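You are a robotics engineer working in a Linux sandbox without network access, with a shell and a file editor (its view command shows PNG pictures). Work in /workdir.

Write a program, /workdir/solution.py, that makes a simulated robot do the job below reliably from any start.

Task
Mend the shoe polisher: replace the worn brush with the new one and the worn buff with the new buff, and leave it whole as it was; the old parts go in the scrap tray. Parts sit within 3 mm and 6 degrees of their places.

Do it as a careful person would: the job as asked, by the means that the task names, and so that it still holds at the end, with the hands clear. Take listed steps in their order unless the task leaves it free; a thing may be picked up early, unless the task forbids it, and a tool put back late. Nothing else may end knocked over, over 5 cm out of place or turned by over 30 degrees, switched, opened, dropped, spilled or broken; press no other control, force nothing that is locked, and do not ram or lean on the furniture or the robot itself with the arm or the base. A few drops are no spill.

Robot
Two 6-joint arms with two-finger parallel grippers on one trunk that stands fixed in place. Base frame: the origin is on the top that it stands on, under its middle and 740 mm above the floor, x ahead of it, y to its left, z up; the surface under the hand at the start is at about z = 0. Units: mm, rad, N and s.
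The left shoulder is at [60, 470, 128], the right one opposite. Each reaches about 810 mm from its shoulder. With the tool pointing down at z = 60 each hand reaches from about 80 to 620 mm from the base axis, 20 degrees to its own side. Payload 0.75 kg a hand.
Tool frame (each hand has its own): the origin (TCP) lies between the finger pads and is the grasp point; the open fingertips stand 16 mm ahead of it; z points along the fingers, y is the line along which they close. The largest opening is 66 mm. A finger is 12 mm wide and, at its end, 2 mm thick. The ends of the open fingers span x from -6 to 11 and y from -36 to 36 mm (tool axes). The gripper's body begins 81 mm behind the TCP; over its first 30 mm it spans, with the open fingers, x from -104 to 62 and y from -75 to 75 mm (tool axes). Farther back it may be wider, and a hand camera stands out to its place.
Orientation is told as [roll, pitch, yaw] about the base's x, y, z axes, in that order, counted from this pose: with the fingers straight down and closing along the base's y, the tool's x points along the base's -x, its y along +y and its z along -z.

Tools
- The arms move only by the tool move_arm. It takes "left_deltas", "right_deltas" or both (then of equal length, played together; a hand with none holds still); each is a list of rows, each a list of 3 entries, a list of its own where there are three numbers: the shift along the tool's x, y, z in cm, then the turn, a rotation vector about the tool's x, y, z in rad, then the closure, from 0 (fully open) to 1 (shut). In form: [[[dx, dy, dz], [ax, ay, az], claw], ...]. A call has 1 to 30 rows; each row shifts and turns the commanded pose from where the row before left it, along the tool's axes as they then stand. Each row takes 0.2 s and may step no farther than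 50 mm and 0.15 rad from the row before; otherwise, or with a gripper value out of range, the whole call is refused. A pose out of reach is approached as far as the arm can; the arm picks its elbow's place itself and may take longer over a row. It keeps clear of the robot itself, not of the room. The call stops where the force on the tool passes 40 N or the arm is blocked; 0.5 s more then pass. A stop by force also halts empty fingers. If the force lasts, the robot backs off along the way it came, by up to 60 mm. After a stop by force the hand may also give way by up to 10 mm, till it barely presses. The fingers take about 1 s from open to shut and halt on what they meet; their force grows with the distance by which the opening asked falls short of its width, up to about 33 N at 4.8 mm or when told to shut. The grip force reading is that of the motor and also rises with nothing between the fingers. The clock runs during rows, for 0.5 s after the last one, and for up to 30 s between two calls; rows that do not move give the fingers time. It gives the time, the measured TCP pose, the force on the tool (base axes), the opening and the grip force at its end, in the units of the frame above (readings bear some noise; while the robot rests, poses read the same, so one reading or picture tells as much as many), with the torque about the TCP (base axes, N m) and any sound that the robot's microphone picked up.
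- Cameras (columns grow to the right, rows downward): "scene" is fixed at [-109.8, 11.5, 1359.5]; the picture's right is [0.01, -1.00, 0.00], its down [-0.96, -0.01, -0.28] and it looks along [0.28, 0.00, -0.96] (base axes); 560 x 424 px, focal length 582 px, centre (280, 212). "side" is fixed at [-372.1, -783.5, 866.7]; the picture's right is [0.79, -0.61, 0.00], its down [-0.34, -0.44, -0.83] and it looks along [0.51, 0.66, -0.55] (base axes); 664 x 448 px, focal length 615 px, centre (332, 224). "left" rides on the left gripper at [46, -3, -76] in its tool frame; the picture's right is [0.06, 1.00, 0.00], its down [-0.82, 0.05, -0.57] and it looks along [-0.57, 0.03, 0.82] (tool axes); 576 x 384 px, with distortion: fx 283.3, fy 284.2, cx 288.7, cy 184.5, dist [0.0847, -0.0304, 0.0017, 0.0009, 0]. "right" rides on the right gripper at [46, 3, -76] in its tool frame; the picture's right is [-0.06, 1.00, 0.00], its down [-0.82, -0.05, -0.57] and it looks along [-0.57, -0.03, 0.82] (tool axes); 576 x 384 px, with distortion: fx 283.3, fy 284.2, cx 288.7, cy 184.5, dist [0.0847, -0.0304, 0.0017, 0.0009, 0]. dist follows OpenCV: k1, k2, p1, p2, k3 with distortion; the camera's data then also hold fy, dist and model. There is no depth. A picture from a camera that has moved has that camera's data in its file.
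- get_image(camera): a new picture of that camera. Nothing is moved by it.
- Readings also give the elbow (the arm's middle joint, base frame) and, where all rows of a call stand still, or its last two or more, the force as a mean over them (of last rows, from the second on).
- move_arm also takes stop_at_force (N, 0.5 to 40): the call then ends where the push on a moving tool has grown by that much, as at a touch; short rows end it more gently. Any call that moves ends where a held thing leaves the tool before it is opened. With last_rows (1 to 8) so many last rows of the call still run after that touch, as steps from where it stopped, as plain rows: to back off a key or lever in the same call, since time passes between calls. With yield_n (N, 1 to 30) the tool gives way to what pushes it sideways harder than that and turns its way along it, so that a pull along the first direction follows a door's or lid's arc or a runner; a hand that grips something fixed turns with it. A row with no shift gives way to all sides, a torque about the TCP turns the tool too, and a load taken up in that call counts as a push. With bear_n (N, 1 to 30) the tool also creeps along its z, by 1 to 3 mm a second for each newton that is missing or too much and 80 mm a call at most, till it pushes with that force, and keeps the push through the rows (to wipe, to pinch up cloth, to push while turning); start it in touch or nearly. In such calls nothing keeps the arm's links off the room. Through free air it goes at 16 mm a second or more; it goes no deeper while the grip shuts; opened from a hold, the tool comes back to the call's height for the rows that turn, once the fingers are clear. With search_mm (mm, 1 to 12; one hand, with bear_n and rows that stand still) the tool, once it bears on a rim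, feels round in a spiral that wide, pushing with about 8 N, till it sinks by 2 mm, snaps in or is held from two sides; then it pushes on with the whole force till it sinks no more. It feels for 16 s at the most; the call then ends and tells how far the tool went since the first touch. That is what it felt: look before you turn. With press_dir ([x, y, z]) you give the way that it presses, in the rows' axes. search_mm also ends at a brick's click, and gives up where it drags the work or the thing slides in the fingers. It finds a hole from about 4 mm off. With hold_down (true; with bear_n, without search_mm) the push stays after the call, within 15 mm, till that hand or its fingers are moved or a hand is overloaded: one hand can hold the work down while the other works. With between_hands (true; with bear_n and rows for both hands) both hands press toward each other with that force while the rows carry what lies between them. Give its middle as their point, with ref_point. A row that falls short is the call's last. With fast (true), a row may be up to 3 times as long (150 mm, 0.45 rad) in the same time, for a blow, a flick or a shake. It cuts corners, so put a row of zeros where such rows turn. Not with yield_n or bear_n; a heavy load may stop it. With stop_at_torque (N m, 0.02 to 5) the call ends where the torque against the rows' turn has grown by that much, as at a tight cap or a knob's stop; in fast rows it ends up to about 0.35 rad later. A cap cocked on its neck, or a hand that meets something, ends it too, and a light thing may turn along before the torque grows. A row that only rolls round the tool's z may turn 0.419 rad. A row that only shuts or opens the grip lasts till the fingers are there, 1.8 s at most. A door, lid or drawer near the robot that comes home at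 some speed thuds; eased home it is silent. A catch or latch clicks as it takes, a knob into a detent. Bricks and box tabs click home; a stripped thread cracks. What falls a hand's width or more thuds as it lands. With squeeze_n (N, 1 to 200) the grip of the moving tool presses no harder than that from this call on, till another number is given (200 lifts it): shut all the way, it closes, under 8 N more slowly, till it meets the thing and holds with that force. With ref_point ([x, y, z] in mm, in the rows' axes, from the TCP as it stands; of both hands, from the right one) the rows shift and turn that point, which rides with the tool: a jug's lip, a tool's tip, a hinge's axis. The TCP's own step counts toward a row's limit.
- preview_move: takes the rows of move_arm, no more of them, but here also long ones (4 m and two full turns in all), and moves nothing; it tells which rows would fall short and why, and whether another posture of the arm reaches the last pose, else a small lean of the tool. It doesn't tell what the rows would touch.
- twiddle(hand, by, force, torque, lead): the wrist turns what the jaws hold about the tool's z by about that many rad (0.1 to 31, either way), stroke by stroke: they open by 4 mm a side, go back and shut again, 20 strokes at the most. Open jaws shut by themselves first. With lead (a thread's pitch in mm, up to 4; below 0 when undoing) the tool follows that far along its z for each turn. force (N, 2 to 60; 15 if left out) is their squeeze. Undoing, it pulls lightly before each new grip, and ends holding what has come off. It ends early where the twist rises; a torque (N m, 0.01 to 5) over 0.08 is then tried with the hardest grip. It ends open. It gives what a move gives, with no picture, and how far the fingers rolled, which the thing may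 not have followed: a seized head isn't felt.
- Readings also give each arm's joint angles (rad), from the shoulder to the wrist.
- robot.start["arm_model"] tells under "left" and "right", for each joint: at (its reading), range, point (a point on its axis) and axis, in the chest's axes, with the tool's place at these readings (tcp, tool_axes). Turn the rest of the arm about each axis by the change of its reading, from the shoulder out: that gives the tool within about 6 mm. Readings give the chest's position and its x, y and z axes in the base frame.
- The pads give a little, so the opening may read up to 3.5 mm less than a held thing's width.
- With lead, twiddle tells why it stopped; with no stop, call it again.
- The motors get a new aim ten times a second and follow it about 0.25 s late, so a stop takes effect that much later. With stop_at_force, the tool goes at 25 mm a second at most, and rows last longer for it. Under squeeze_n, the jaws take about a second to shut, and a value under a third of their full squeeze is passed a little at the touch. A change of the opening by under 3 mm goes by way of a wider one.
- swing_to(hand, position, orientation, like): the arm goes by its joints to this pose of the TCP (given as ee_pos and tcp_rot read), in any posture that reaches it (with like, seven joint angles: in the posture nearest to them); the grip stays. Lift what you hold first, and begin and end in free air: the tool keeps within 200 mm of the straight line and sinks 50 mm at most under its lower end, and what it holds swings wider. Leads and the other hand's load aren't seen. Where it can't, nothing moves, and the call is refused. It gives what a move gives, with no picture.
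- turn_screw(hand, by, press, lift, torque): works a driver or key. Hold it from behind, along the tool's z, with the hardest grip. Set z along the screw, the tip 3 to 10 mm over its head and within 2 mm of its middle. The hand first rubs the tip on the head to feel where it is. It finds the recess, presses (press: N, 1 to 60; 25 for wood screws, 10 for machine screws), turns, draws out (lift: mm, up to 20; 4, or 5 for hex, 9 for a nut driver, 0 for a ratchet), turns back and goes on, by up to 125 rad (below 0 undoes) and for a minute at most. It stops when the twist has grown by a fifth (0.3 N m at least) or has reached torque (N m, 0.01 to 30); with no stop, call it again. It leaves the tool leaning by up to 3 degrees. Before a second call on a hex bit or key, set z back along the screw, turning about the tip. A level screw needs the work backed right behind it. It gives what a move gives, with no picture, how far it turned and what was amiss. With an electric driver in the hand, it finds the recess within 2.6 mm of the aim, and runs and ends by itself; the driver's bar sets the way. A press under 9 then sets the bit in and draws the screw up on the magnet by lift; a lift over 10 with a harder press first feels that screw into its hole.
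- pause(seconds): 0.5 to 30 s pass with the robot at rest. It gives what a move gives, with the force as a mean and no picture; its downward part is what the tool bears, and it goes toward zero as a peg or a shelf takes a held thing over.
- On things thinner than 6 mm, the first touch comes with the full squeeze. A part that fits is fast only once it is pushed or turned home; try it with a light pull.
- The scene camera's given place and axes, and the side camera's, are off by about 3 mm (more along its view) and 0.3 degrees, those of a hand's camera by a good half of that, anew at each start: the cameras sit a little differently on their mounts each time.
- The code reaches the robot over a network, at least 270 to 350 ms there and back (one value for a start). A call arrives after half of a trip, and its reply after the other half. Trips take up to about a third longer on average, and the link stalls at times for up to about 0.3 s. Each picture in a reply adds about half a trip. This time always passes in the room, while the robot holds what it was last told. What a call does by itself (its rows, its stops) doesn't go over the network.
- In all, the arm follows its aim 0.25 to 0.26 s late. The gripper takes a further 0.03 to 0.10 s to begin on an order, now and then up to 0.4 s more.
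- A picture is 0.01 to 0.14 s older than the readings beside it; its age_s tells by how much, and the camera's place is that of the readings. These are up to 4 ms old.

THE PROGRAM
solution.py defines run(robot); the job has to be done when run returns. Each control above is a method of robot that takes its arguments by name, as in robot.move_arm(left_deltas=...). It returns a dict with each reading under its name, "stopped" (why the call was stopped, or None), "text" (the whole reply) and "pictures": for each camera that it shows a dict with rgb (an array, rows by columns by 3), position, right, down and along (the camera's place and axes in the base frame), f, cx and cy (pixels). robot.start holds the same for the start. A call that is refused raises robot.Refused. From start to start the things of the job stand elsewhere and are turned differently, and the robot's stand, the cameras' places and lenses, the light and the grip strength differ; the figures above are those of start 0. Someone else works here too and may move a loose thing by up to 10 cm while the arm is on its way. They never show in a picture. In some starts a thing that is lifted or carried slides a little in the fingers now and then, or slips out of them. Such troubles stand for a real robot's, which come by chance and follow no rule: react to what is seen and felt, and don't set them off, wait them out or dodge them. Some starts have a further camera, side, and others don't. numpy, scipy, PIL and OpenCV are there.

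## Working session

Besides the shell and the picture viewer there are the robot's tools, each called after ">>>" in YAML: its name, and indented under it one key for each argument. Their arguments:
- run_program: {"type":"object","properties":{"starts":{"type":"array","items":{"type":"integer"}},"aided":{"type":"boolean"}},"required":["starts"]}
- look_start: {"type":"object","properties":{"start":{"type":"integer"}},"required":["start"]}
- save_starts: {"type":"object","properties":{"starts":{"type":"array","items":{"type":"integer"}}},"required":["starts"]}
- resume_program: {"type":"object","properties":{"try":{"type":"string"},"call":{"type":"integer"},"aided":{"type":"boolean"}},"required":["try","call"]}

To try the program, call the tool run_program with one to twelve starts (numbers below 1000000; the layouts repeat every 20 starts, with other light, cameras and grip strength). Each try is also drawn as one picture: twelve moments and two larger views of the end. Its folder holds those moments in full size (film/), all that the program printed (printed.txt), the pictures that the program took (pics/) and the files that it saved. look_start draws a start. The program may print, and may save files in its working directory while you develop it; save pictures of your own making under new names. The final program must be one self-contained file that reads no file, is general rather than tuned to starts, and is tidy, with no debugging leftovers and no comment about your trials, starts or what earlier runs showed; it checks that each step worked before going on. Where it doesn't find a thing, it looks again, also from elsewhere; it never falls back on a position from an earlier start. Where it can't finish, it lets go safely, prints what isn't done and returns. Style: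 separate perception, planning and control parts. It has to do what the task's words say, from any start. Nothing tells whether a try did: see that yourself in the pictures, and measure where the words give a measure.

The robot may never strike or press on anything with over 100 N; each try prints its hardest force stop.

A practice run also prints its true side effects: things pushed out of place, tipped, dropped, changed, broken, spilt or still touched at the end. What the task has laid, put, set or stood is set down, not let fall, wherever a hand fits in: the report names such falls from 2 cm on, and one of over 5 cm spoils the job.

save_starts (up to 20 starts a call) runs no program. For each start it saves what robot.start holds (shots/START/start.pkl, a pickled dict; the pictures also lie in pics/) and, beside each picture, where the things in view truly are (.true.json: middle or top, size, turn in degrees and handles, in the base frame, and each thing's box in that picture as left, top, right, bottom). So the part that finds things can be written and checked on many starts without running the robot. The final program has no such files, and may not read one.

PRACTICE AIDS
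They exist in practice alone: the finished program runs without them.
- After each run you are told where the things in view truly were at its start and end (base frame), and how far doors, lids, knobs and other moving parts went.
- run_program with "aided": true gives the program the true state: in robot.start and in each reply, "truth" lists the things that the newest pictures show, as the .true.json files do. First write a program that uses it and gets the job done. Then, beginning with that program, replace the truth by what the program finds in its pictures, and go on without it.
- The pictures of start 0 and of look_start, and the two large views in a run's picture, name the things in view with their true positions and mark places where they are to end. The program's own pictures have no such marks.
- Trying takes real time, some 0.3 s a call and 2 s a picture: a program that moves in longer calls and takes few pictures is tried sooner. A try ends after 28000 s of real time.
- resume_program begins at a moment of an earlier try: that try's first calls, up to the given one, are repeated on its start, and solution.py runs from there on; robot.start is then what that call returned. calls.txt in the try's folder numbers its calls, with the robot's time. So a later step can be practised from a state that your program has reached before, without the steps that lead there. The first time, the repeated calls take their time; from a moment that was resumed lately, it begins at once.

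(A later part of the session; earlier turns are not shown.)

```bash
cd /workdir && ls && wc -l src/* && cat src/a_head.py src/b_view.py
```

```text
__pycache__
dev
pics
runs
shots
solution.py
src
start0
v
  242 src/a_head.py
  142 src/b_view.py
  123 src/d_survey.py
  200 src/e_fit.py
   66 src/f_figure.py
  156 src/g_things.py
  366 src/h_plan.py
  177 src/i_control.py
  424 src/j_job.py
 1896 total
"""Mend the shoe polisher: change its brush and its buff for the new ones.

Each end of the shaft carries a wheel, a spacer and a snap-on cap.  The hand on
that side takes the three off, lays the worn wheel in the scrap tray and puts the
new wheel, the spacer and the cap back on.  The arms' readings are off by an
amount that changes with the posture, so each grasp and each insertion is aimed
with the hand's own camera.

Parts of this file: geometry, perception, planning, control, the job.
Units: mm, rad, N, in the robot's base frame.
"""
import itertools

import cv2
import numpy as np
from scipy import sparse
from scipy.sparse.csgraph import connected_components
from scipy.spatial import cKDTree
from scipy.spatial.transform import Rotation


class Mishap(Exception):
    """A step did not work; it may be tried again."""


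class Failure(Exception):
    """The job cannot be finished."""


# =============================================================================
# Geometry
# =============================================================================
UP = np.array([0.0, 0.0, 1.0])
AHEAD = np.array([1.0, 0.0, 0.0])
TOOL_DOWN = np.diag([-1.0, 1.0, -1.0])


def unit(v):
    v = np.asarray(v, float)
    return v / np.linalg.norm(v)


def level(v):
    """The horizontal direction of a vector."""
    return unit([v[0], v[1], 0.0])


def turn(vector):
    """The rotation matrix of a rotation vector."""
    return cv2.Rodrigues(np.asarray(vector, float))[0]


def turn_of(matrix):
    """The rotation vector of a rotation matrix."""
    return cv2.Rodrigues(matrix)[0][:, 0]


def turn_between(a, b):
    """The smallest rotation that takes direction a to direction b."""
    normal = np.cross(a, b)
    sine = np.linalg.norm(normal)
    return turn(normal / max(sine, 1e-9) * np.arctan2(sine, a @ b))


def angle_between(a, b):
    return float(np.arctan2(np.linalg.norm(np.cross(a, b)), a @ b))


def frame(z, x=None):
    """Axes (as columns) with the given z, and with x as near as can be to the given x."""
    z = unit(z)
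    if x is None:
        x = UP if abs(z[2]) < 0.9 else AHEAD
    x = unit(x - z * (x @ z))
    return np.column_stack([x, np.cross(z, x), z])


def heading(yaw):
    return np.array([np.cos(yaw), np.sin(yaw), 0.0])


def on_bench(point):
    """Whether a point lies in the part of the bench that the arms can work on."""
    return -60 < point[0] < 680 and abs(point[1]) < 580


def grid(reach, step):
    """Horizontal shifts that cover a disc, the shortest first."""
    line = np.arange(-np.floor(reach / step), reach / step + 1e-6) * step
    shifts = np.array([[x, y, 0.0] for x in line for y in line if np.hypot(x, y) <= reach + step / 2])
    return shifts[np.argsort(np.linalg.norm(shifts, axis=1), kind="stable")]


def circle(radius, z, count=16):
    return np.array([heading(angle) * radius + UP * z for angle in np.arange(count) * 2 * np.pi / count])


def nearest_axes(columns):
    """Exact axes from rounded ones."""
    return Rotation.from_matrix(np.array(columns, float).T).as_matrix()


def cross_matrices(vectors):
    return np.cross(np.eye(3), vectors[:, None])


class Pose:
    """A place p and axes R."""

    def __init__(self, p, R):
        self.p, self.R = np.array(p, float), np.array(R, float)

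    @property
    def axis(self):
        return self.R[:, 2]

    def __mul__(self, other):
        return Pose(self.p + self.R @ other.p, self.R @ other.R)

    def inverse(self):
        return Pose(-self.R.T @ self.p, self.R.T)

    def apply(self, points):
        return np.asarray(points) @ self.R.T + self.p

    def local(self, points):
        return (np.asarray(points) - self.p) @ self.R

    def moved(self, shift):
        return Pose(self.p + shift, self.R)

    def along(self, distance):
        return self.moved(self.axis * distance)

    def spun(self, vector):
        """This pose turned about its own axes."""
        return Pose(self.p, self.R @ turn(vector))

    def flipped(self):
        return self.spun([np.pi, 0, 0])

    def nudged(self, step):
        """This pose shifted by step[:3] and turned about its place by step[3:]."""
        return Pose(self.p + step[:3], turn(step[3:]) @ self.R)

    def step_to(self, other):
        return np.concatenate([other.p - self.p, turn_of(other.R @ self.R.T)])

    def towards(self, other, share):
        return self.nudged(self.step_to(other) * share)


def nearest_on(poses, point):
    """The pose on the line through these poses that comes nearest to the point."""
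    line = [a.towards(b, share) for a, b in zip(poses, poses[1:]) for share in np.linspace(0, 1, 11)]
    return min(line, key=lambda pose: np.linalg.norm(pose.p - point))


def tool_reading(reply, side):
    angles = reply[side + "_tcp_rot"]
    return Pose(reply[side + "_ee_pos"], Rotation.from_euler("xyz", angles).as_matrix() @ TOOL_DOWN)


def camera_reading(picture):
    return Pose(picture["position"], nearest_axes([picture[name] for name in ("right", "down", "along")]))


class Linkage:
    """An arm's joints and camera, with the errors of its readings.

    errors: shift and turn of the arm's foot, offsets of the six joints, shift and turn of
    the camera on its mount.  Joint angles are always those that the motors read.
    """

    spread = np.array([5.0] * 3 + [0.008] * 3 + [0.012] * 3 + [0.06] * 3 + [1.8] * 3 + [0.003] * 3)

    def __init__(self, start, side):
        model = start["arm_model"][side]
        chest = Pose(start["chest position"], nearest_axes(start["chest axes"]))
        self.moving = [i for i, (low, high) in enumerate(model["range"]) if high > low]
        self.zero = np.array(model["at"])[self.moving]
        self.limits = np.array(model["range"])[self.moving]
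        self.points = chest.apply(np.array(model["point"])[self.moving])
        self.axes = np.array([chest.R @ unit(model["axis"][i]) for i in self.moving])
        self.tool = chest * Pose(model["tcp"], nearest_axes(model["tool_axes"]))
        self.mount = tool_reading(start, side).inverse() * camera_reading(start["pictures"][side])
        self.shoulder = self.points[1]
        self.errors = np.zeros(18)

    def unfold(self, joints):
        """The tool's pose as it is read, and the joints' places and axes."""
        R, shift = np.eye(3), np.zeros(3)
        points, axes = np.empty((6, 3)), np.empty((6, 3))
        for i, angle in enumerate(joints - self.zero):
            points[i], axes[i] = R @ self.points[i] + shift, R @ self.axes[i]
            R = R @ turn(self.axes[i] * angle)
            shift = points[i] - R @ self.points[i]
        return Pose(shift, R) * self.tool, points, axes

    def solve(self, reading, joints):
        """The joint angles, next to the given ones, at which the tool reads so."""
        scale = np.array([1, 1, 1, 200, 200, 200.0])
        for _ in range(40):
            tool, points, axes = self.unfold(joints)
            miss = tool.step_to(reading) * scale
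            if miss @ miss < 1e-4:
                break
            rates = np.hstack([np.cross(axes, tool.p - points), axes]) * scale
            step = np.linalg.solve(rates @ rates.T + np.eye(6), rates @ miss)
            joints = joints + step / max(1.0, np.abs(step).max() / 0.3)
        return joints

    def _foot(self, errors):
        R = turn(errors[3:6])
        return Pose(errors[:3] + self.shoulder - R @ self.shoulder, R)

    def true_tool(self, joints, errors=None):
        errors = self.errors if errors is None else errors
        return self._foot(errors) * self.unfold(joints + errors[6:12])[0]

    def true_camera(self, joints, errors):
        return self.true_tool(joints, errors) * self.mount.nudged(errors[12:])

    def joints_for(self, pose, joints):
        """The joint angles, next to the given ones, that put the tool truly at this pose."""
        offsets = self.errors[6:12]
        return self.solve(self._foot(self.errors).inverse() * pose, joints + offsets) - offsets


class Stand:
    """A fixed camera, with the errors of its given place."""

    spread = np.array([3.5] * 3 + [0.005] * 3)

    def __init__(self, picture):
        self.given = camera_reading(picture)
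        self.errors = np.zeros(6)

    def true_camera(self, joints, errors):
        return self.given.nudged(errors)


# =============================================================================
# Perception: pictures
# =============================================================================
FINGER_SECTIONS = [(17, -4, 10, 2), (-15, -10, 19, 11), (-45, -20, 28, 22), (-60, -22, 30, 24)]
"""A finger's cross-sections: tool z, least and greatest tool x, thickness."""

WOOD = np.array([0.07, -0.24])
COLOURS = {"green": (-1.5, -0.2, -0.2, 0.28), "red": (0.24, 4.0, -0.1, 0.6), "brown": (0.22, 0.9, -0.8, -0.12),
           "yellow": (-0.1, 0.24, -3.0, -0.36), "table": (-0.07, 0.08, -0.12, 0.08)}
"""Ranges of log(red / green) and log(blue / green), counted from those of the table's wood."""


class View:
    """A picture, taken from a Stand or from a Linkage whose fingers hide part of it."""

    def __init__(self, picture, carrier, joints=None, opening=0.0):
        self.rgb = np.asarray(picture["rgb"], np.float32)
        self.height, self.width = self.rgb.shape[:2]
        self.focal = np.array([picture["f"], picture.get("fy", picture["f"])], float)
        self.centre = np.array([picture["cx"], picture["cy"]], float) - 0.5
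        self.dist = np.array(picture.get("dist", np.zeros(5)), float)
        self.carrier, self.joints, self.opening = carrier, joints, opening
        if joints is not None:
            self.joints = carrier.solve(camera_reading(picture) * carrier.mount.inverse(), joints)
        self.place()
        self.covered = np.zeros((self.height, self.width), np.uint8)
        if joints is not None:
            self._cover_fingers()
        red, green, blue = cv2.split(cv2.GaussianBlur(self.rgb, (0, 0), 0.7))
        self.tones = cv2.merge([(red + green + blue) / 3, 1.3 * (red - green), 1.3 * (green - blue)])
        self.redness = np.log((red + 6) * (blue + 6) / (green + 6) ** 2)
        self._edge_maps, self._chroma, self._sums = None, None, {}

    def place(self):
        """Work out the camera's pose from what is now known of its carrier's errors."""
        self.pose = self.carrier.true_camera(self.joints, self.carrier.errors)
        self.tool = None if self.joints is None else self.carrier.true_tool(self.joints)

    def _cover_fingers(self):
        for side in (-1, 1):
            corners = np.array([[x, side * (self.opening / 2 + y), z]
                                for z, x0, x1, thick in FINGER_SECTIONS
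                                for x in (x0, x1) for y in (0, thick)])
            seen = self.pose.local(self.tool.apply(corners))
            pixels = seen[:, :2] / np.maximum(seen[:, 2:], 8.0) * self.focal + self.centre
            cv2.fillConvexPoly(self.covered, cv2.convexHull(pixels.astype(np.int32)), 1)
        self.covered = cv2.dilate(self.covered, np.ones((9, 9), np.uint8))

    def project(self, points):
        seen = self.pose.local(points)
        xy = seen[..., :2] / np.maximum(seen[..., 2:], 1.0)
        x, y = xy[..., 0], xy[..., 1]
        r2 = np.minimum(x * x + y * y, 2.0)
        k1, k2, p1, p2, k3 = self.dist
        gain = 1 + r2 * (k1 + r2 * (k2 + r2 * k3))
        bent = np.stack([x * gain + 2 * p1 * x * y + p2 * (r2 + 2 * x * x),
                         y * gain + p1 * (r2 + 2 * y * y) + 2 * p2 * x * y], -1)
        return bent * self.focal + self.centre

    def slopes(self, pixels):
        """The pixels' places on the plane one unit ahead of the camera."""
        bent = (np.asarray(pixels, float).reshape(-1, 1, 2) - self.centre) / self.focal
        return cv2.undistortPoints(bent, np.eye(3), self.dist)[:, 0]

    def rays(self, pixels):
        """Unit directions in the base frame through these pixels."""
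        xy = self.slopes(pixels)
        rays = np.column_stack([xy, np.ones(len(xy))]) @ self.pose.R.T
        return rays / np.linalg.norm(rays, axis=1, keepdims=True)

    def at_height(self, pixels, z):
        """Where the rays through these pixels reach the height z."""
        rays = self.rays(pixels)
        return self.pose.p + rays * ((z - self.pose.p[2]) / np.minimum(rays[:, 2:], -1e-3))

    def pixel_size(self, point):
        return max(self.pose.local(point)[2], 30.0) / self.focal[0]

    def shows(self, points, margin=3):
        """Which points lie in the picture and not behind a finger."""
        pixels = np.round(self.project(points)).astype(int)
        limit = np.array([self.width, self.height]) - 1
        shown = np.all((pixels >= margin) & (pixels <= limit - margin), -1)
        shown &= self.pose.local(points)[..., 2] > 25
        pixels = np.clip(pixels, 0, limit)
        covered = self.covered[pixels[..., 1], pixels[..., 0]] > 0
        if self.tool is not None:
            covered &= np.abs(self.tool.local(points)[..., 1]) > self.opening / 2 - 3
        return shown & ~covered

    def sample(self, image, pixels, how=cv2.INTER_LINEAR):
        """The image's values at an array of pixel positions."""
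        flat = np.asarray(pixels, np.float32).reshape(len(pixels), -1, 2)
        values = cv2.remap(image, flat, None, how, borderMode=cv2.BORDER_REPLICATE)
        return values.reshape(pixels.shape[:-1] + image.shape[2:])

    def coloured(self, colour):
        """Which pixels have this colour."""
        if self._chroma is None:
            logs = np.log(cv2.GaussianBlur(self.rgb, (0, 0), 0.9) + 6)
            chroma = logs[..., [0, 2]] - logs[..., 1:2]
            wood = np.all(np.abs(chroma - WOOD) < 0.15, -1) & (logs[..., 1] > np.median(logs[..., 1]))
            reference = np.median(chroma[wood], 0) if wood.sum() > 2000 else WOOD
            self._chroma = chroma - reference, logs[..., 1] - np.percentile(logs[..., 1], 80)
        (chroma, light), (r0, r1, b0, b1) = self._chroma, COLOURS[colour]
        inside = (chroma[..., 0] > r0) & (chroma[..., 0] < r1) & (chroma[..., 1] > b0) & (chroma[..., 1] < b1)
        return inside & (self.covered == 0) & (light > (-0.8 if colour == "table" else -2.3))

    def running_sums(self, colour):
        """Along each row, the sum of the evidence for a thing of this colour; bare table counts against."""
        if colour not in self._sums:
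            filled = cv2.morphologyEx(self.coloured(colour).astype(np.uint8), cv2.MORPH_CLOSE, np.ones((7, 7)))
            evidence = np.pad(np.where(self.coloured("table"), -0.7, filled), 1)
            self._sums[colour] = (np.cumsum(evidence, 1) - evidence / 2).astype(np.float32)
        return self._sums[colour]

    def blobs(self, mask, height, least):
        """The places, at this height, of the mask's patches that cover at least so many square mm."""
        mask = cv2.morphologyEx(mask.astype(np.uint8), cv2.MORPH_CLOSE, np.ones((3, 3)))
        _, _, stats, middles = cv2.connectedComponentsWithStats(mask)
        if len(stats) < 2:
            return []
        places = self.at_height(middles[1:], height)
        areas = stats[1:, 4] * (self.pose.local(places)[:, 2] / self.focal[0]) ** 2
        return [places[i] for i in np.argsort(-areas) if areas[i] > least and on_bench(places[i])]

    def edge_maps(self, count=12):
        """For each direction of a normal, how strong an edge there is near each pixel (0 to 1)."""
        if self._edge_maps is None:
            light = cv2.GaussianBlur(self.tones[..., 0], (0, 0), 4) + 20
            gx = cv2.Sobel(self.tones, cv2.CV_32F, 1, 0, scale=1 / 8) / light[..., None]
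            gy = cv2.Sobel(self.tones, cv2.CV_32F, 0, 1, scale=1 / 8) / light[..., None]
            xx, xy, yy = (cv2.GaussianBlur((a * b).sum(2), (0, 0), 0.8)
                          for a, b in ((gx, gx), (gx, gy), (gy, gy)))
            maps = []
            for angle in np.arange(count) * np.pi / count:
                c, s = float(np.cos(angle)), float(np.sin(angle))
                across = c * c * xx + 2 * c * s * xy + s * s * yy
                strength = np.sqrt(np.maximum(across - 4 * (xx + yy - across), 0))
                maps.append(strength / (strength + 0.04))
            self._edge_maps = np.array(maps)
        return self._edge_maps
```

```bash
cd /workdir && cat src/h_plan.py
```

```text
# =============================================================================
# Planning: the room
# =============================================================================
class Solid:
    """A box with three half sizes, or a drum with a radius and a half length."""

    def __init__(self, pose, half):
        self.pose, self.half = pose, np.asarray(half, float)

    def distances(self, points):
        local = np.abs(self.pose.local(points))
        if len(self.half) == 2:
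            local = np.stack([np.hypot(local[..., 0], local[..., 1]), local[..., 2]], -1)
        over = local - self.half
        return np.linalg.norm(np.maximum(over, 0), axis=-1) + np.minimum(over.max(-1), 0)


def column(point, radius, height):
    return Solid(Pose([point[0], point[1], 0.0], np.eye(3)), [radius, height])


class Room:
    """What is known to stand where."""

    def __init__(self, shoulders):
        self.robot = [column([0, 0], 52, 125), Solid(Pose([-80, 0, 340], frame([-0.34, 0, 1])), [32, 260])]
        for shoulder in shoulders:
            self.robot += [column(shoulder, 115, 22), column(shoulder, 72, 170)]
        self.polisher, self.tray, self.parts, self.clutter = None, None, [], None

    def solids(self, but=()):
        solids = list(self.robot)
        if self.polisher is not None:
            foot = self.polisher.moved(-UP * AXIS_HEIGHT)
            solids += [Solid(self.polisher, half) for half in ([51, 66], [36, 76], [24, 100.7], [6, PIN_TIP])]
            solids += [Solid(foot, [14, 61, 71]), Solid(foot, [70, 42, 58])]
        if self.tray is not None:
            for i, sign in itertools.product((1, 2), (-1, 1)):
                wall = np.where(np.arange(3) == i, 1.5, TRAY_HALF)
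                solids.append(Solid(self.tray.moved(self.tray.R[:, i] * sign * (TRAY_HALF[i] - 1.5)), wall))
        for part in self.parts:
            if part not in but and not part.lost:
                solids.append(Solid(part.pose, [part.kind.radius, part.kind.half]))
            if part.cradle is not None:
                solids.append(Solid(part.cradle, [13, 50, 32]))
        return solids

    def note_clutter(self, points):
        """Keep those of the surveyed points that belong to no known thing."""
        points = points[(points[:, 2] > 12) & (points[:, 2] < 300)]
        points = points[np.min([solid.distances(points) for solid in self.solids()], 0) > 22]
        if len(points) > 2:
            company = cKDTree(points).query(points, 3)[0][:, 2]
            self.clutter = cKDTree(points[company < 45]) if np.any(company < 45) else None

    def distances(self, points, but=()):
        """How far each point is from the nearest thing; the table does not count."""
        nearest = np.min([solid.distances(points) for solid in self.solids(but)], 0)
        if self.clutter is not None:
            nearest = np.minimum(nearest, self.clutter.query(points, distance_upper_bound=90)[0] - 12)
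        return nearest

    def within_tray(self, points):
        """How far inside the tray's walls the outermost of the points is."""
        return np.min(TRAY_HALF[1:] - 3 - np.abs(self.tray.local(points)[..., 1:]))

    def floor(self, point):
        return TRAY_FLOOR if self.within_tray(point) > 0 else 0.0

    def screens(self, but=()):
        """The round things that can hide a part from a camera."""
        return [(BARE_POLISHER, self.polisher)] + [(part.kind.body, part.pose) for part in self.parts
                                                   if part not in but and not part.lost]


# =============================================================================
# Planning: the hand
# =============================================================================
HAND_BODY = np.vstack([
    [[x, y, z] for x in np.linspace(-104, 62, 8) for y in np.linspace(-75, 75, 7) for z in (-81, -115)
     if z == -81 or abs(y) == 75 or x in (-104, 62)],
    box_corners((-104, -50), (-30, 0, 30), (-160,)), circle(45, -160, 8), circle(50, -215, 8)])
CAMERA_PLACE = np.array([46.0, 0.0, -76.0])
CAMERA_DIP = 0.607
"""The angle between the tool's z and its camera's line of sight."""
STANDOFF = 45.0
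PARKING_LEANS = [(0, np.radians(40)), (150, np.radians(31))]
"""The cost of a lean of the tool at which a cap or spacer is stood on the table, and that lean."""


def finger_points(opening):
    return np.array([[x, side * (opening / 2 + y), z] for z, x0, x1, thick in FINGER_SECTIONS
                     for x in (x0, (x0 + x1) / 2, x1) for y in (0, thick) for side in (-1, 1)]) - UP


def leaning(away, pitch):
    """Tool axes that point against `away` and down by the pitch, with the camera on the low side."""
    c, s = np.cos(pitch), np.sin(pitch)
    return frame(-away * c - UP * s, away * s - UP * c)


def looking(target, away, elevation, distance):
    """The tool pose from which the camera sees the target just beyond the fingertips."""
    R = leaning(away, elevation + CAMERA_DIP - 0.3)
    eye = target + distance * (away * np.cos(elevation) + UP * np.sin(elevation))
    return Pose(eye - R @ CAMERA_PLACE, R)


def hold_for(kind, slant):
    """The tool's pose in a part's frame, whose x points to the side from which the hand comes.

    A wheel is held by its faces, with the fingertips clear of the flange.  A cap or spacer is held
    by its rim, the tool slanted to its axis and the fingertips just short of its inner face.
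    """
    if kind is WHEEL:
        return Pose([43, 0, 0], frame([-1, 0, 0], [0, 1, 0]))
    c, s = np.cos(slant), np.sin(slant)
    return Pose([16 * s - 6 * c - 2.5, 0, 16 * c + 6 * s + 1.5 - kind.half], frame([-s, 0, -c], [-c, 0, s]))


def regular(pose, tool):
    """A held part's pose, spun about its axis so that its x points to the hand."""
    return Pose(pose.p, frame(pose.axis, -tool.axis))


def both_ways(kind, pose):
    """A part's pose and, if its two ends are alike, the reversed one."""
    return [pose] if kind is CAP else [pose, pose.flipped()]


def awkwardness(joints):
    """The cost of a posture with a stretched elbow or with a wrist that is straight or much turned."""
    _, _, elbow, twist, bend, roll = np.abs(joints)
    excess = np.maximum([1.0 - elbow, 0.6 - bend, bend - 1.3, roll - 2.3], 0)
    return 25 * twist + 20 * roll + excess @ [400, 600, 300, 900]


class Planner:
    """Chooses poses and routes for one arm."""

    def __init__(self, room, arm, other):
        self.room, self.arm, self.other, self.linkage = room, arm, other, arm.linkage

    def posture(self, pose):
        """The elbow-up joint angles for a tool pose, or None if it is out of reach."""
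        linkage = self.linkage
        joints = np.array([linkage.zero[0], 0.0, 1.9, 0.0, 1.2, 0.0])
        now, then = level(linkage.true_tool(joints).p - linkage.shoulder), level(pose.p - linkage.shoulder)
        joints[0] += turn_of(turn_between(now, then)) @ linkage.axes[0]
        axes = linkage.true_tool(joints).R
        joints = linkage.joints_for(Pose(pose.p, turn_between(axes[:, 2], pose.axis) @ axes), joints)
        joints[5] += turn_of(pose.R @ linkage.true_tool(joints).R.T) @ linkage.unfold(joints)[2][5]
        joints = linkage.joints_for(pose, joints)
        if joints[4] < 0:
            joints = linkage.joints_for(pose, joints * [1, 1, 1, 1, -1, 1] + [0, 0, 0, np.pi, 0, np.pi])
        joints = (joints + np.pi) % (2 * np.pi) - np.pi
        return joints if self.reaches(joints, pose, 0.06) and joints[4] > 0.2 else None

    def within_limits(self, joints, margin):
        low, high = self.linkage.limits.T
        return np.all((joints > low + margin) & (joints < high - margin))

    def reaches(self, joints, pose, margin):
        miss = self.linkage.true_tool(joints).step_to(pose)
        return self.within_limits(joints, margin) and joints[2] > 0.4 and np.abs(miss).max() < 0.05

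    def clearances(self, poses, opening, but=(), load=None):
        """For each tool pose, the room round the hand's body, and round the fingers with their load."""
        near = finger_points(opening)
        if load is not None:
            near = np.vstack([near, load])
        points = np.array([pose.apply(np.vstack([HAND_BODY, near])) for pose in poses])
        distances = self.room.distances(points, but)
        others = cKDTree(self.other.pose.apply(np.vstack([HAND_BODY, finger_points(66)])))
        distances = np.minimum(distances, others.query(points, distance_upper_bound=90)[0] - 20)
        body = np.minimum(distances, points[..., 2])[:, :len(HAND_BODY)].min(1)
        return body, distances[:, len(HAND_BODY):].min(1), points[:, len(HAND_BODY):, 2].min(1)

    def choose(self, options, opening, but=(), load=None):
        """The best of (cost, tool poses, result) options; tight and awkward poses cost more."""
        least, best = np.inf, None
        for cost, poses, result in sorted(options, key=lambda option: option[0]):
            if cost >= least:
                break
            body, fingers, lowest = (values.min() for values in self.clearances(poses, opening, but, load))
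            cost += 8 * max(25 - body, 0) + 15 * max(10 - fingers, 0)
            if body < 3 or fingers < -1.5 or lowest < -1.5 or cost >= least:
                continue
            postures = [self.posture(pose) for pose in (poses[0], poses[-1])]
            if all(joints is not None for joints in postures) and np.ptp(postures, axis=0).max() < 1.2:
                cost += max(map(awkwardness, postures))
                if cost < least:
                    least, best = cost, result
        return best

    def route(self, goal):
        """Joint angles up from where the hand is, across as low as there is room, and down to the goal."""
        arm, last = self.arm, self.posture(goal)
        if last is None:
            raise Mishap("a pose is out of reach")
        start, least, best = arm.pose, 1e4, None
        load = None if arm.held is None else arm.hold.apply(arm.held.kind.skin)
        low = min(start.p[2], goal.p[2])
        ways = itertools.product(np.arange(low, max(low, 330) + 1, 25), (0, -50, -110, 70))
        for cost, height, bulge in sorted((0.6 * height + abs(bulge), height, bulge) for height, bulge in ways):
            if cost >= least:
                break
            rise = self.line(start, arm.joints, start.moved(UP * max(height - start.p[2], 0)))
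            fall = self.line(goal, last, goal.moved(UP * max(height - goal.p[2], 0)))
            path = np.vstack([rise[:-1], self.swing(rise[-1], fall[-1], bulge), fall[-2::-1]])
            poses = [self.linkage.true_tool(joints) for joints in path]
            room = np.min(self.clearances(poses, arm.opening, [arm.held], load), 0)
            cost += np.sum(np.maximum(22 - room, 0) ** 2)
            blocked = np.any(room < min(4, room[0] - 1, room[-1] - 1))
            if cost < least and not blocked and self.within_limits(path, 0):
                least, best = cost, path[1:]
        if best is None:
            raise Mishap("there is no free route")
        return best

    def swing(self, first, last, bulge):
        """Joint angles from first to last, the tool bulging away from the shoulder by so much."""
        shares = np.linspace(0, 1, int(np.abs((last - first) * [18, 18, 14, 11, 11, 10]).max()) + 3)[:, None]
        middle = (first + last) / 2
        pose = self.linkage.true_tool(middle)
        aside = self.linkage.joints_for(pose.moved(level(pose.p - self.linkage.shoulder) * bulge), middle)
        return first + shares * (last - first) + np.sin(np.pi * shares) * (aside - middle)

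    def line(self, start, joints, goal, step=25.0):
        """Joint angles along a straight line as far as the arm reaches, beginning with the given ones."""
        span = start.step_to(goal)
        count = int(np.ceil(max(np.linalg.norm(span[:3]), 250 * np.linalg.norm(span[3:])) / step))
        path = [joints]
        for i in range(count):
            pose = start.towards(goal, (i + 1) / count)
            joints = self.linkage.joints_for(pose, path[-1])
            if not self.reaches(joints, pose, 0.02):
                break
            path.append(joints)

    def rest(self):
        """A pose in which the arm is out of the way and hides nothing."""
        return Pose([self.linkage.shoulder[0] + 230, 0.93 * self.linkage.shoulder[1], 320], TOOL_DOWN)

    def viewpoint(self, target, distance, elevation, away=None):
        """A pose for looking at the target, if possible from the given side."""
        away = level(self.linkage.shoulder - target if away is None else away)
        options = []
        for swing, more, rise in itertools.product(np.arange(-3, 3.1, 0.4) + 0.2, (0, 40, 90), (0, 0.2, -0.25, -0.5)):
            pose = looking(target, turn(UP * swing) @ away, elevation + rise, distance + more)
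            options.append((150 * abs(swing) + more + 300 * abs(rise), [pose], pose))
        return self.choose([option for option in options if option[1][0].p[2] > 60], 66)

    def survey_poses(self, end):
        """Varied poses round one end of the polisher, all well above it."""
        out = level(end.axis)
        front = np.cross(out, UP) * np.sign(np.cross(out, UP)[0])
        spots = [(0, 120, 320, -front, 90, 0), (120, 200, 230, -front, 90, 0), (30, 140, 215, -front, 60, 0),
                 (110, 140, 230, out, 40, 1), (0, 190, 205, -front, 90, 0), (-60, 220, 215, out - front, 72, 0),
                 (0, 215, 205, out, 60, 0), (10, 215, 215, out, 42, 0), (-90, 150, 215, out - 0.4 * front, 108, 0)]
        poses = []
        for ahead, outward, z, away, pitch, sideways in spots:
            R = leaning(unit(away), np.radians(pitch))
            place = end.p + front * ahead + out * outward + UP * (z - end.p[2])
            poses.append(Pose(place, frame(R[:, 2], -front) if sideways else R))
        return [pose for pose in poses if self.choose([(0, [pose], True)], 66)]

    def grasp(self, part, mounted):
        """The tool pose for taking a part where it is."""
        kind, options = part.kind, []
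        standing = abs(part.pose.axis[2]) > 0.7
        if standing:
            upright = Pose(part.pose.p, frame(part.pose.axis * np.sign(part.pose.axis[2])))
            sides = [(0, upright.spun(UP * yaw)) for yaw in np.arange(16) * np.pi / 8]
            slants = [] if kind is WHEEL else [(0, 40), (60, 30), (200, 20)]
        else:
            ways = [part.pose] if mounted and kind is not WHEEL else both_ways(kind, part.pose)
            sides = [(200 * abs(roll), Pose(way.p, frame(way.axis)).spun(UP * roll))
                     for way in ways for roll in (0, -0.25, 0.25, -0.5, 0.5)]
            slants = [(0, 60)] if kind is WHEEL else [(0, 60), (80, 70)]
        for (side_cost, side), (slant_cost, slant) in itertools.product(sides, slants):
            tool = side * hold_for(kind, np.radians(slant))
            options.append((side_cost + slant_cost, [tool, tool.along(-STANDOFF)], tool))
        return self.choose(options, opening_for(kind), [part])

    @staticmethod
    def grasp_like(part, planned, tool):
        """The planned grasp, moved to where the part has now been seen."""
        axis = part.pose.axis * np.sign(part.pose.axis @ planned.axis)
        return Pose(part.pose.p, turn_between(planned.axis, axis)) * Pose(tool.p - planned.p, tool.R)

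    def mounting(self, end):
        """The held part's hold and its pose at its seat, as seen by the hand that brings it there."""
        part, options = self.arm.held, []
        for hold, roll in itertools.product(both_ways(part.kind, self.arm.hold), (0, -0.25, 0.25, -0.5, 0.5)):
            seat = end.pose.along(part.kind.seat).spun(UP * roll)
            before = seat.along(part.kind.short_of(PIN_TIP + 13))
            options.append((200 * abs(roll), [before * hold.inverse(), seat * hold.inverse()], (hold, seat)))
        return self.choose(options, opening_for(part.kind), [part])

    def parking(self, near, bare):
        """The tool pose that sets the held part down on bare table, standing if it can."""
        part, hold = self.arm.held, self.arm.hold
        kind = part.kind
        spots = np.array([near[0], near[1], 0.0]) + grid(260, 26)
        rims = spots[:, None] + circle(kind.radius + 12, 10)
        room = self.room.distances(rims, [part]).min(1)
        slant = angle_between(-UP, hold.axis)
        tips = [(0, -np.pi / 2)] if kind is WHEEL else [(cost, min(lean - slant, 0)) for cost, lean in PARKING_LEANS]
        options = []
        for spot, rim, free in zip(spots, rims, room):
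            if free < 22 or spot[0] < 30 or not on_bench(spot) or self.room.floor(spot) > 0 or not bare(rim):
                continue
            cost = 0.4 * np.linalg.norm(spot[:2] - near[:2]) + 3 * max(70 - free, 0)
            for (tip_cost, tip), yaw in itertools.product(tips, np.arange(12) * np.pi / 6):
                pose = Pose(spot, turn(UP * yaw) @ turn([0, tip, 0]))
                tool = pose.moved(UP * kind.depth_below(pose)) * hold.inverse()
                back = tool.along(-STANDOFF).moved(UP * 10)
                crowding = 2 * max(230 - np.linalg.norm(back.along(-160).p[:2]), 0)
                options.append((cost + tip_cost + crowding, [tool, back], tool))
        return self.choose(options, opening_for(kind), [part])

    def scrapping(self, part, hold, halves):
        """The tool pose that lays a wheel's lower edge in one of the tray's halves (-1 or 1).

        With it come the way in which the fingers slip out and the pose in which the wheel comes to lie.
        """
        room, options = self.room, []
        others = [other for other in room.parts if other is not part and other.pose.p[2] < 50]
        for half, slot, yaw, tilt in itertools.product(
                halves, range(40, 85, 6), np.arange(16) * np.pi / 8, np.radians([30, 36, 44])):
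            away, c, s = turn(UP * yaw) @ room.tray.axis, np.cos(tilt), np.sin(tilt)
            up_face, face = away * c + UP * s, UP * c - away * s
            edge = room.tray.along(half * slot).p * [1, 1, 0] + UP * TRAY_FLOOR - away * WHEEL.radius
            wheel = Pose(edge + up_face * WHEEL.radius + face * WHEEL.half, frame(face, up_face))
            lying = Pose(edge + away * (WHEEL.radius - 8) + UP * WHEEL.half, np.eye(3))
            skin = wheel.apply(WHEEL.skin)
            inside = min(room.within_tray(skin[skin[:, 2] < 36]),
                         room.within_tray(edge + away * WHEEL.radius + circle(WHEEL.radius, 0)))
            if inside < 2:
                continue
            gap = min([np.linalg.norm((other.pose.p - lying.p)[:2]) - other.kind.radius for other in others] + [99])
            cost = 0.5 * np.linalg.norm(lying.p - self.linkage.shoulder) + 350 * tilt + 90 * abs(np.sin(yaw))
            cost += 30 * max(WHEEL.radius + 12 - gap, 0) + 25 * max(9 - inside, 0) - 5 * slot
            for way in both_ways(WHEEL, wheel):
                tool = way * hold.inverse()
                poses = [tool, tool.moved(away * 40), tool.moved(UP * 50)]
                options.append((cost, poses, (tool, away, lying)))
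        return self.choose(options, 66, [part], hold.apply(WHEEL.skin))

    def way_making(self, end):
        """The least shift that takes the new wheel out of the way of the parts that come off."""
        lane = Solid(end.pose.along(190), [60, 60, 38])
        rim = end.new.pose.apply(WHEEL.skin)
        for shift in grid(60, 4):
            if lane.distances(rim + shift).min() > 0 and self.room.distances(
                    rim[rim[:, 2] > 35] + shift, [end.new]).min() > 5:
                return shift
        return np.zeros(3)


def opening_for(kind):
    return min(kind.width + 20, 66.0)
```

```bash
cd /workdir && cat src/i_control.py src/g_things.py
```

```text
# =============================================================================
# Control
# =============================================================================
PLAY = np.array([5.4, 8.7, 8.1, 2.5, 2.0, 4.8]) * 1e-3
"""How far friction leaves each moving joint behind its aim."""


class Arm:
    """Moves one arm by its joint angles, making up for their play and for the sag of the tool."""

    def __init__(self, robot, side):
        self.robot, self.side = robot, side
        self.linkage = Linkage(robot.start, side)
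        self.closure, self.held, self.hold = 0.0, None, None
        self.aim, self.sag = tool_reading(robot.start, side), np.zeros(6)
        self._read(robot.start)

    @property
    def pose(self):
        return self.linkage.true_tool(self.joints)

    def _read(self, reply):
        self.reading = tool_reading(reply, self.side)
        angles = np.array(reply[self.side + "_joint angles"])[self.linkage.moving]
        self.joints = self.linkage.solve(self.reading, angles)
        self.opening = reply[self.side + "_grip_width"]
        self.force = np.array(reply[self.side + "_contact_force"])
        self.heard = str(reply.get("heard") or "")

    def _send(self, aims, closure=None, **options):
        """Command these tool poses in turn, then the closure; tell whether the call ran to its end."""
        rows, passed = [], [self.aim]
        for aim in aims:
            span = passed[-1].step_to(aim)
            count = int(max(np.linalg.norm(span[:3]) / 45, np.linalg.norm(span[3:]) / 0.135)) + 1
            for _ in range(count):
                shift, spin = span.reshape(2, 3) @ passed[-1].R / count
                rows.append([(shift / 10).tolist(), spin.tolist(), self.closure])
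                passed.append(passed[-1].nudged(span / count))
        if closure is not None:
            self.closure = closure
            rows.append([[0, 0, 0], [0, 0, 0], closure])
        self.aim, stopped = passed[-1], None
        while rows and not stopped:
            reply = self.robot.move_arm(**{self.side + "_deltas": rows[:30]}, **options)
            rows, stopped = rows[30:], reply["stopped"]
            self._read(reply)
        if stopped:
            self.aim = nearest_on(passed, self.reading.p) if "row's line" in stopped else self.reading
        self._follow_load()
        return not stopped

    def _follow_load(self):
        part = self.held
        if part is not None:
            part.pose = self.pose * self.hold
            if self.opening < 0.5 * part.kind.width:
                self.held, part.lost = None, True
                raise Mishap(f"the {part.name} slipped out of the fingers")

    def follow(self, path, free=True, **options):
        """Go through these joint angles; free says that nothing is touched on the way."""
        aims, way, passed = [], np.zeros(6), self.joints
        for joints, coming in zip(path, [*path[1:], path[-1]]):
            moves = np.abs(coming - passed) > 0.001
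            way, passed = np.where(moves, np.sign(coming - passed), way), np.where(moves, joints, passed)
            aims.append(self.linkage.unfold(joints + PLAY * way)[0].nudged(self.sag))
        gain = 0.95 if np.abs(path - self.joints).max() > 0.2 else 0.6
        if not self._send(aims, **options):
            return False
        if free:
            self.sag += gain * self.reading.step_to(self.linkage.unfold(path[-1])[0])
            self.sag /= max(1, np.linalg.norm(self.sag[:3]) / 15, np.linalg.norm(self.sag[3:]) / 0.06)
        return True

    def grip(self, opening):
        """Stop pressing on whatever is touched, then move the fingers."""
        self._send([self.reading.nudged(self.sag)], float(np.clip(1 - opening / 66, 0, 1)))

    def feel_in(self, direction):
        """Press this way, feel round for a hole and push into it; tell whether one was found."""
        start = self.reading
        self._send([self.aim], bear_n=10, search_mm=3, press_dir=(direction @ self.pose.R).tolist())
        return (self.reading.p - start.p) @ direction > 8

    def look(self):
        picture = self.robot.get_image(camera=self.side)["pictures"][self.side]
        return View(picture, self.linkage, self.joints, self.opening)


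class Hand:
    """An arm with its planner: the moves from which the job is made."""

    def __init__(self, room, arm, other):
        self.arm, self.plan = arm, Planner(room, arm, other)

    def miss(self, goal):
        span = self.arm.pose.step_to(goal)
        return max(np.linalg.norm(span[:3]), 60 * np.linalg.norm(span[3:]))

    def travel(self, goal):
        """Go to a pose in free air, round whatever stands between."""
        if goal is None:
            raise Mishap("no pose was found that the arm can take")
        arrived = self.miss(goal) < 4 or self.arm.follow(self.plan.route(goal))
        if not (arrived and self.miss(goal) < 40 and self.settle(goal, 8)):
            raise Mishap("the arm was held up on its way")

    def view_from(self, pose):
        """A picture from this tool pose, or None if the arm cannot get there."""
        try:
            self.travel(pose)
        except Mishap:
            return None
        return self.arm.look()

    def line(self, goal, step=20.0, limit=None, free=True):
        """Go straight; with a limit, stop where the push grows by that many newtons."""
        path = self.plan.line(self.arm.pose, self.arm.joints, goal, step)[1:]
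        return len(path) == 0 or self.arm.follow(path, free, **({"stop_at_force": limit} if limit else {}))

    def settle(self, goal, tolerance):
        """Correct the pose a few times; tell whether it is then within the tolerance."""
        for _ in range(3):
            if self.miss(goal) > tolerance:
                self.line(goal)
        return self.miss(goal) <= tolerance

    def approach(self, goal, limit):
        """Go straight and exactly to a pose close to something; tell whether the way was free."""
        if not (self.line(goal.towards(self.arm.pose, 0.2), 5, limit) and self.line(goal, 4, limit)):
            return False
        return self.settle(goal, 1.0) or self.miss(goal) < 4

    def press(self, direction, force):
        """Press this way, step by step, until something snaps in or bears that force."""
        start = self.arm.pose
        for depth in np.arange(4, 20, 2):
            self.line(start.moved(direction * depth), free=False)
            if "snap" in self.arm.heard or -self.arm.force @ direction > force:
                return

    def close_on(self, part, tool):
        """From its standoff, put the fingers round a part and shut them."""
        arm, standoff = self.arm, self.arm.pose
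        if self.approach(tool, 15):
            arm.grip(0)
            if -4 < arm.opening - part.kind.width < 2:
                arm.held, arm.hold = part, arm.pose.inverse() * regular(part.pose, arm.pose)
                arm.hold.p[1] = 0.0
                return
            arm.grip(opening_for(part.kind))
        self.line(standoff, free=False)
        raise Mishap(f"the fingers did not get hold of the {part.name}")

    def let_go(self, opening=None):
        part, self.arm.held = self.arm.held, None
        self.arm.grip(opening or opening_for(part.kind))

    def withdraw(self):
        self.line(self.arm.pose.along(-STANDOFF))

    def set_down(self, floor):
        """Lower the held part until the ground, at this height, bears it."""
        arm, part = self.arm, self.arm.held

        def gap():
            return part.pose.p[2] - part.kind.depth_below(part.pose) - floor

        tool = arm.pose.moved(-UP * gap())
        self.line(tool.moved(UP * 10), 5, limit=8)
        self.line(tool.moved(-UP), 2, limit=8, free=False)
        if gap() > 8:
            self.line(tool.moved(UP * 45), free=False)
            raise Mishap(f"something lies under the {part.name}")


# =============================================================================
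# Perception: the things of the job
# =============================================================================
AXIS_HEIGHT = 95.0
SHOULDER, PIN_TIP = 152.6, 166.3
"""Places on the shaft are told as distances from the polisher's middle."""
CRADLED_HEIGHT = 62.5
TRAY_HALF = np.array([15.0, 67.5, 145.0])
TRAY_FLOOR = 4.0


class Kind:
    """A kind of part; its z axis points outward on the shaft, and seat is the place of its middle."""

    def __init__(self, radius, half, seat, width, body):
        self.radius, self.half, self.seat, self.width, self.body = radius, half, seat, width, body
        self.skin = np.vstack([drum_corners(r, -half, half) for r in np.arange(radius, 0, -16)])

    def short_of(self, place):
        """How far the part is from its seat when its inner face is at this place on the shaft."""
        return place + self.half - self.seat

    def depth_below(self, pose):
        """How far the part reaches below its middle at this pose."""
        rise = abs(pose.axis[2])
        return self.half * rise + self.radius * np.sqrt(max(1 - rise ** 2, 0))


def mirrored(corners):
    return [(-z, radius) for z, radius in corners[::-1]] + corners


CAP = Kind(14.0, 12.0, 164.3, 28.0, Turned(
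    [(-12, 0), (-12, 13.9), (10.7, 13.9), (12, 12.7), (12, 0)], red=True))
SPACER = Kind(21.0, 7.0, 144.8, 42.0, Turned(
    mirrored([(7, 21), (7, 0)]), rings=mirrored([(7, 21), (7, 7.7)])))
WHEEL = Kind(54.0, 18.0, 119.0, 35.0, Turned(
    mirrored([(18, 53), (18, 0)]), rings=mirrored([(18, 22), (18, 7.5)]), fuzzy=[(-19, 19)]))
MOTOR = [(52, 49.9), (66, 43.5), (75, 29.4), (75, 12), (95, 12), (95, 24), (100.7, 24)]
BARE_POLISHER = Turned(
    mirrored(MOTOR + [(100.7, 5.9), (SHOULDER, 5.9), (SHOULDER, 3.9), (PIN_TIP, 3.9), (PIN_TIP, 0)]),
    rings=mirrored([(50.3, 50.2)]))
WHOLE_POLISHER = Turned(
    mirrored(MOTOR + [(100.7, 54), (137, 54), (137, 21), (152, 21), (152, 13.9), (174.7, 13.9),
                      (176, 12.7), (176, 0)]),
    rings=mirrored([(50.3, 50.2)]), fuzzy=[(-138, -100), (100, 138)])


class Part:
    """A loose part and where it was last seen or left."""

    def __init__(self, name, kind, pose, figure=None):
        self.name, self.kind, self.pose, self.figure = name, kind, pose, figure
        self.cradle, self.lost = None, False


class End:
    """One end of the shaft with its parts; the frame's z points outward from the polisher's middle."""

    def __init__(self, name, pose, new):
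        self.name, self.pose, self.new = name, pose, new
        self.worn = Part("worn " + name, WHEEL, pose.along(WHEEL.seat))
        self.spacer = Part(name + " spacer", SPACER, pose.along(SPACER.seat))
        self.cap = Part(name + " cap", CAP, pose.along(CAP.seat))

    def place_of(self, pose):
        return self.pose.local(pose.p)[2]

    def carries(self, part):
        """Whether the part is on the shaft."""
        x, y, place = self.pose.local(part.pose.p)
        return np.hypot(x, y) < 6 and 0 < place - part.kind.half < PIN_TIP


def find_polisher(views, guess):
    """The polisher's exact pose, its z axis pointing to the robot's left."""
    fit = locate(views, WHOLE_POLISHER, [guess.moved(UP * dz) for dz in (-3, 0, 3)], 10,
                 [4, 8, 8, 0.03, 0.01, 0.01], UP)
    axis = fit.pose.axis * np.sign(fit.pose.axis[1])
    return Fit(Pose(fit.pose.p, frame(axis)), fit.score, fit.length)


def rim_lightness(views, wheel):
    """How light the top of a wheel's rim looks beside the table; bristles are lighter than a worn buff."""
    angles = np.linspace(-0.6, 0.6, 15)
    rim = wheel.apply([[52 * np.cos(a), 52 * np.sin(a), z] for a in angles for z in range(-10, 11, 4)])
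    shares = []
    for view in views:
        shown = view.shows(rim)
        if shown.mean() > 0.7 and view.coloured("table").sum() > 2000:
            light = view.sample(view.tones, view.project(rim[shown])[None])[0, :, 0]
            shares.append(np.percentile(light, 85) / np.median(view.tones[..., 0][view.coloured("table")]))
    return float(np.median(shares)) if shares else 0.0


def find_on_shaft(views, end, part, screens):
    """A part that sits somewhere on the shaft."""
    places = np.arange(part.kind.seat - 2, PIN_TIP + part.kind.half, 3.0)
    guesses = [end.pose.along(place) for place in places]
    fits = [refine(views, part.kind.body, guess, guess, [0.7, 0.7, 4, 0.02, 0.02, 0.01], screens)
            for guess in guesses]
    return max(fits, key=lambda fit: fit.score * min(fit.length / 60, 1))


def find_in_hand(view, kind, expected, screens=()):
    """A held part, which may have slid along the finger pads or tipped between them.

    The y axis of the expected pose of a cap or spacer is the line along which the fingers close.
    """
    if kind is WHEEL:
        return locate([view], kind.body, [expected], 25, [15, 15, 0.5, 0.02, 0.02, 0.01],
                      expected.axis, screens, expected)
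    guesses = [expected.moved(view.pose.axis * depth) for depth in (0, -4, 4, -8, 8)]
    slid = locate([view], kind.body, guesses, 10, [3, 0.8, 3, 0.02, 0.02, 0.01], None, screens, expected)
    guesses = [guess.spun([0, tip, 0]) for guess in guesses for tip in (-0.17, 0.17, -0.35, 0.35)]
    tipped = locate([view], kind.body, guesses, 10, [6, 0.8, 6, 0.02, 0.2, 0.01], None, screens, expected)
    return tipped if tipped.score > slid.score + 0.05 else slid


def resting_poses(kind, point, floor):
    """The ways in which a part can rest with its middle over the point."""
    place = np.array([point[0], point[1], floor])
    standing = Pose(place + UP * kind.half, np.eye(3))
    yaws = np.arange(8) * np.pi / 8
    return [standing] + [Pose(place + UP * kind.radius, frame(heading(yaw))) for yaw in yaws]


def resting_slack(pose):
    """How a resting part may move without leaving its support."""
    return [8, 8, 0.8, 0.02, 0.02, 0.01] if abs(pose.axis[2]) > 0.7 else [0.8, 8, 8, 0.3, 0.02, 0.01]


def find_resting(views, kind, guesses, reach, screens):
    """A part that rests within reach of one of the guesses."""
    best = Fit(guesses[0], 0.0, 0.0)
    for standing in (True, False):
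        alike = [guess for guess in guesses if (abs(guess.axis[2]) > 0.7) == standing]
        if alike:
            fit = locate(views, kind.body, alike, reach, resting_slack(alike[0]), UP, screens)
            best = max(best, fit, key=lambda entry: entry.score)
    return best


def find_strays(view, kind, floor, screens):
    """The fits of a part anywhere in the picture, the best first; floor gives the height of the ground."""
    edges = cv2.blur(view.edge_maps().max(0), (9, 9)) * (view.covered == 0)
    starts = []
    for v, u in itertools.product(range(24, view.height, 48), range(24, view.width, 48)):
        place = view.at_height([[u, v]], kind.half)[0]
        size = view.pixel_size(place)
        if on_bench(place) and size < 1.6 and edges[v - 24:v + 24, u - 24:u + 24].max() > 0.2:
            starts += sweep(view, kind.body, resting_poses(kind, place, floor(place)), 30 * size, UP, screens, 2)
    fits = [refine([view], kind.body, start, start, resting_slack(start), screens) for start in starts]
    return sorted((fit for fit in fits if fit.length > 45), key=lambda fit: -fit.score)
```

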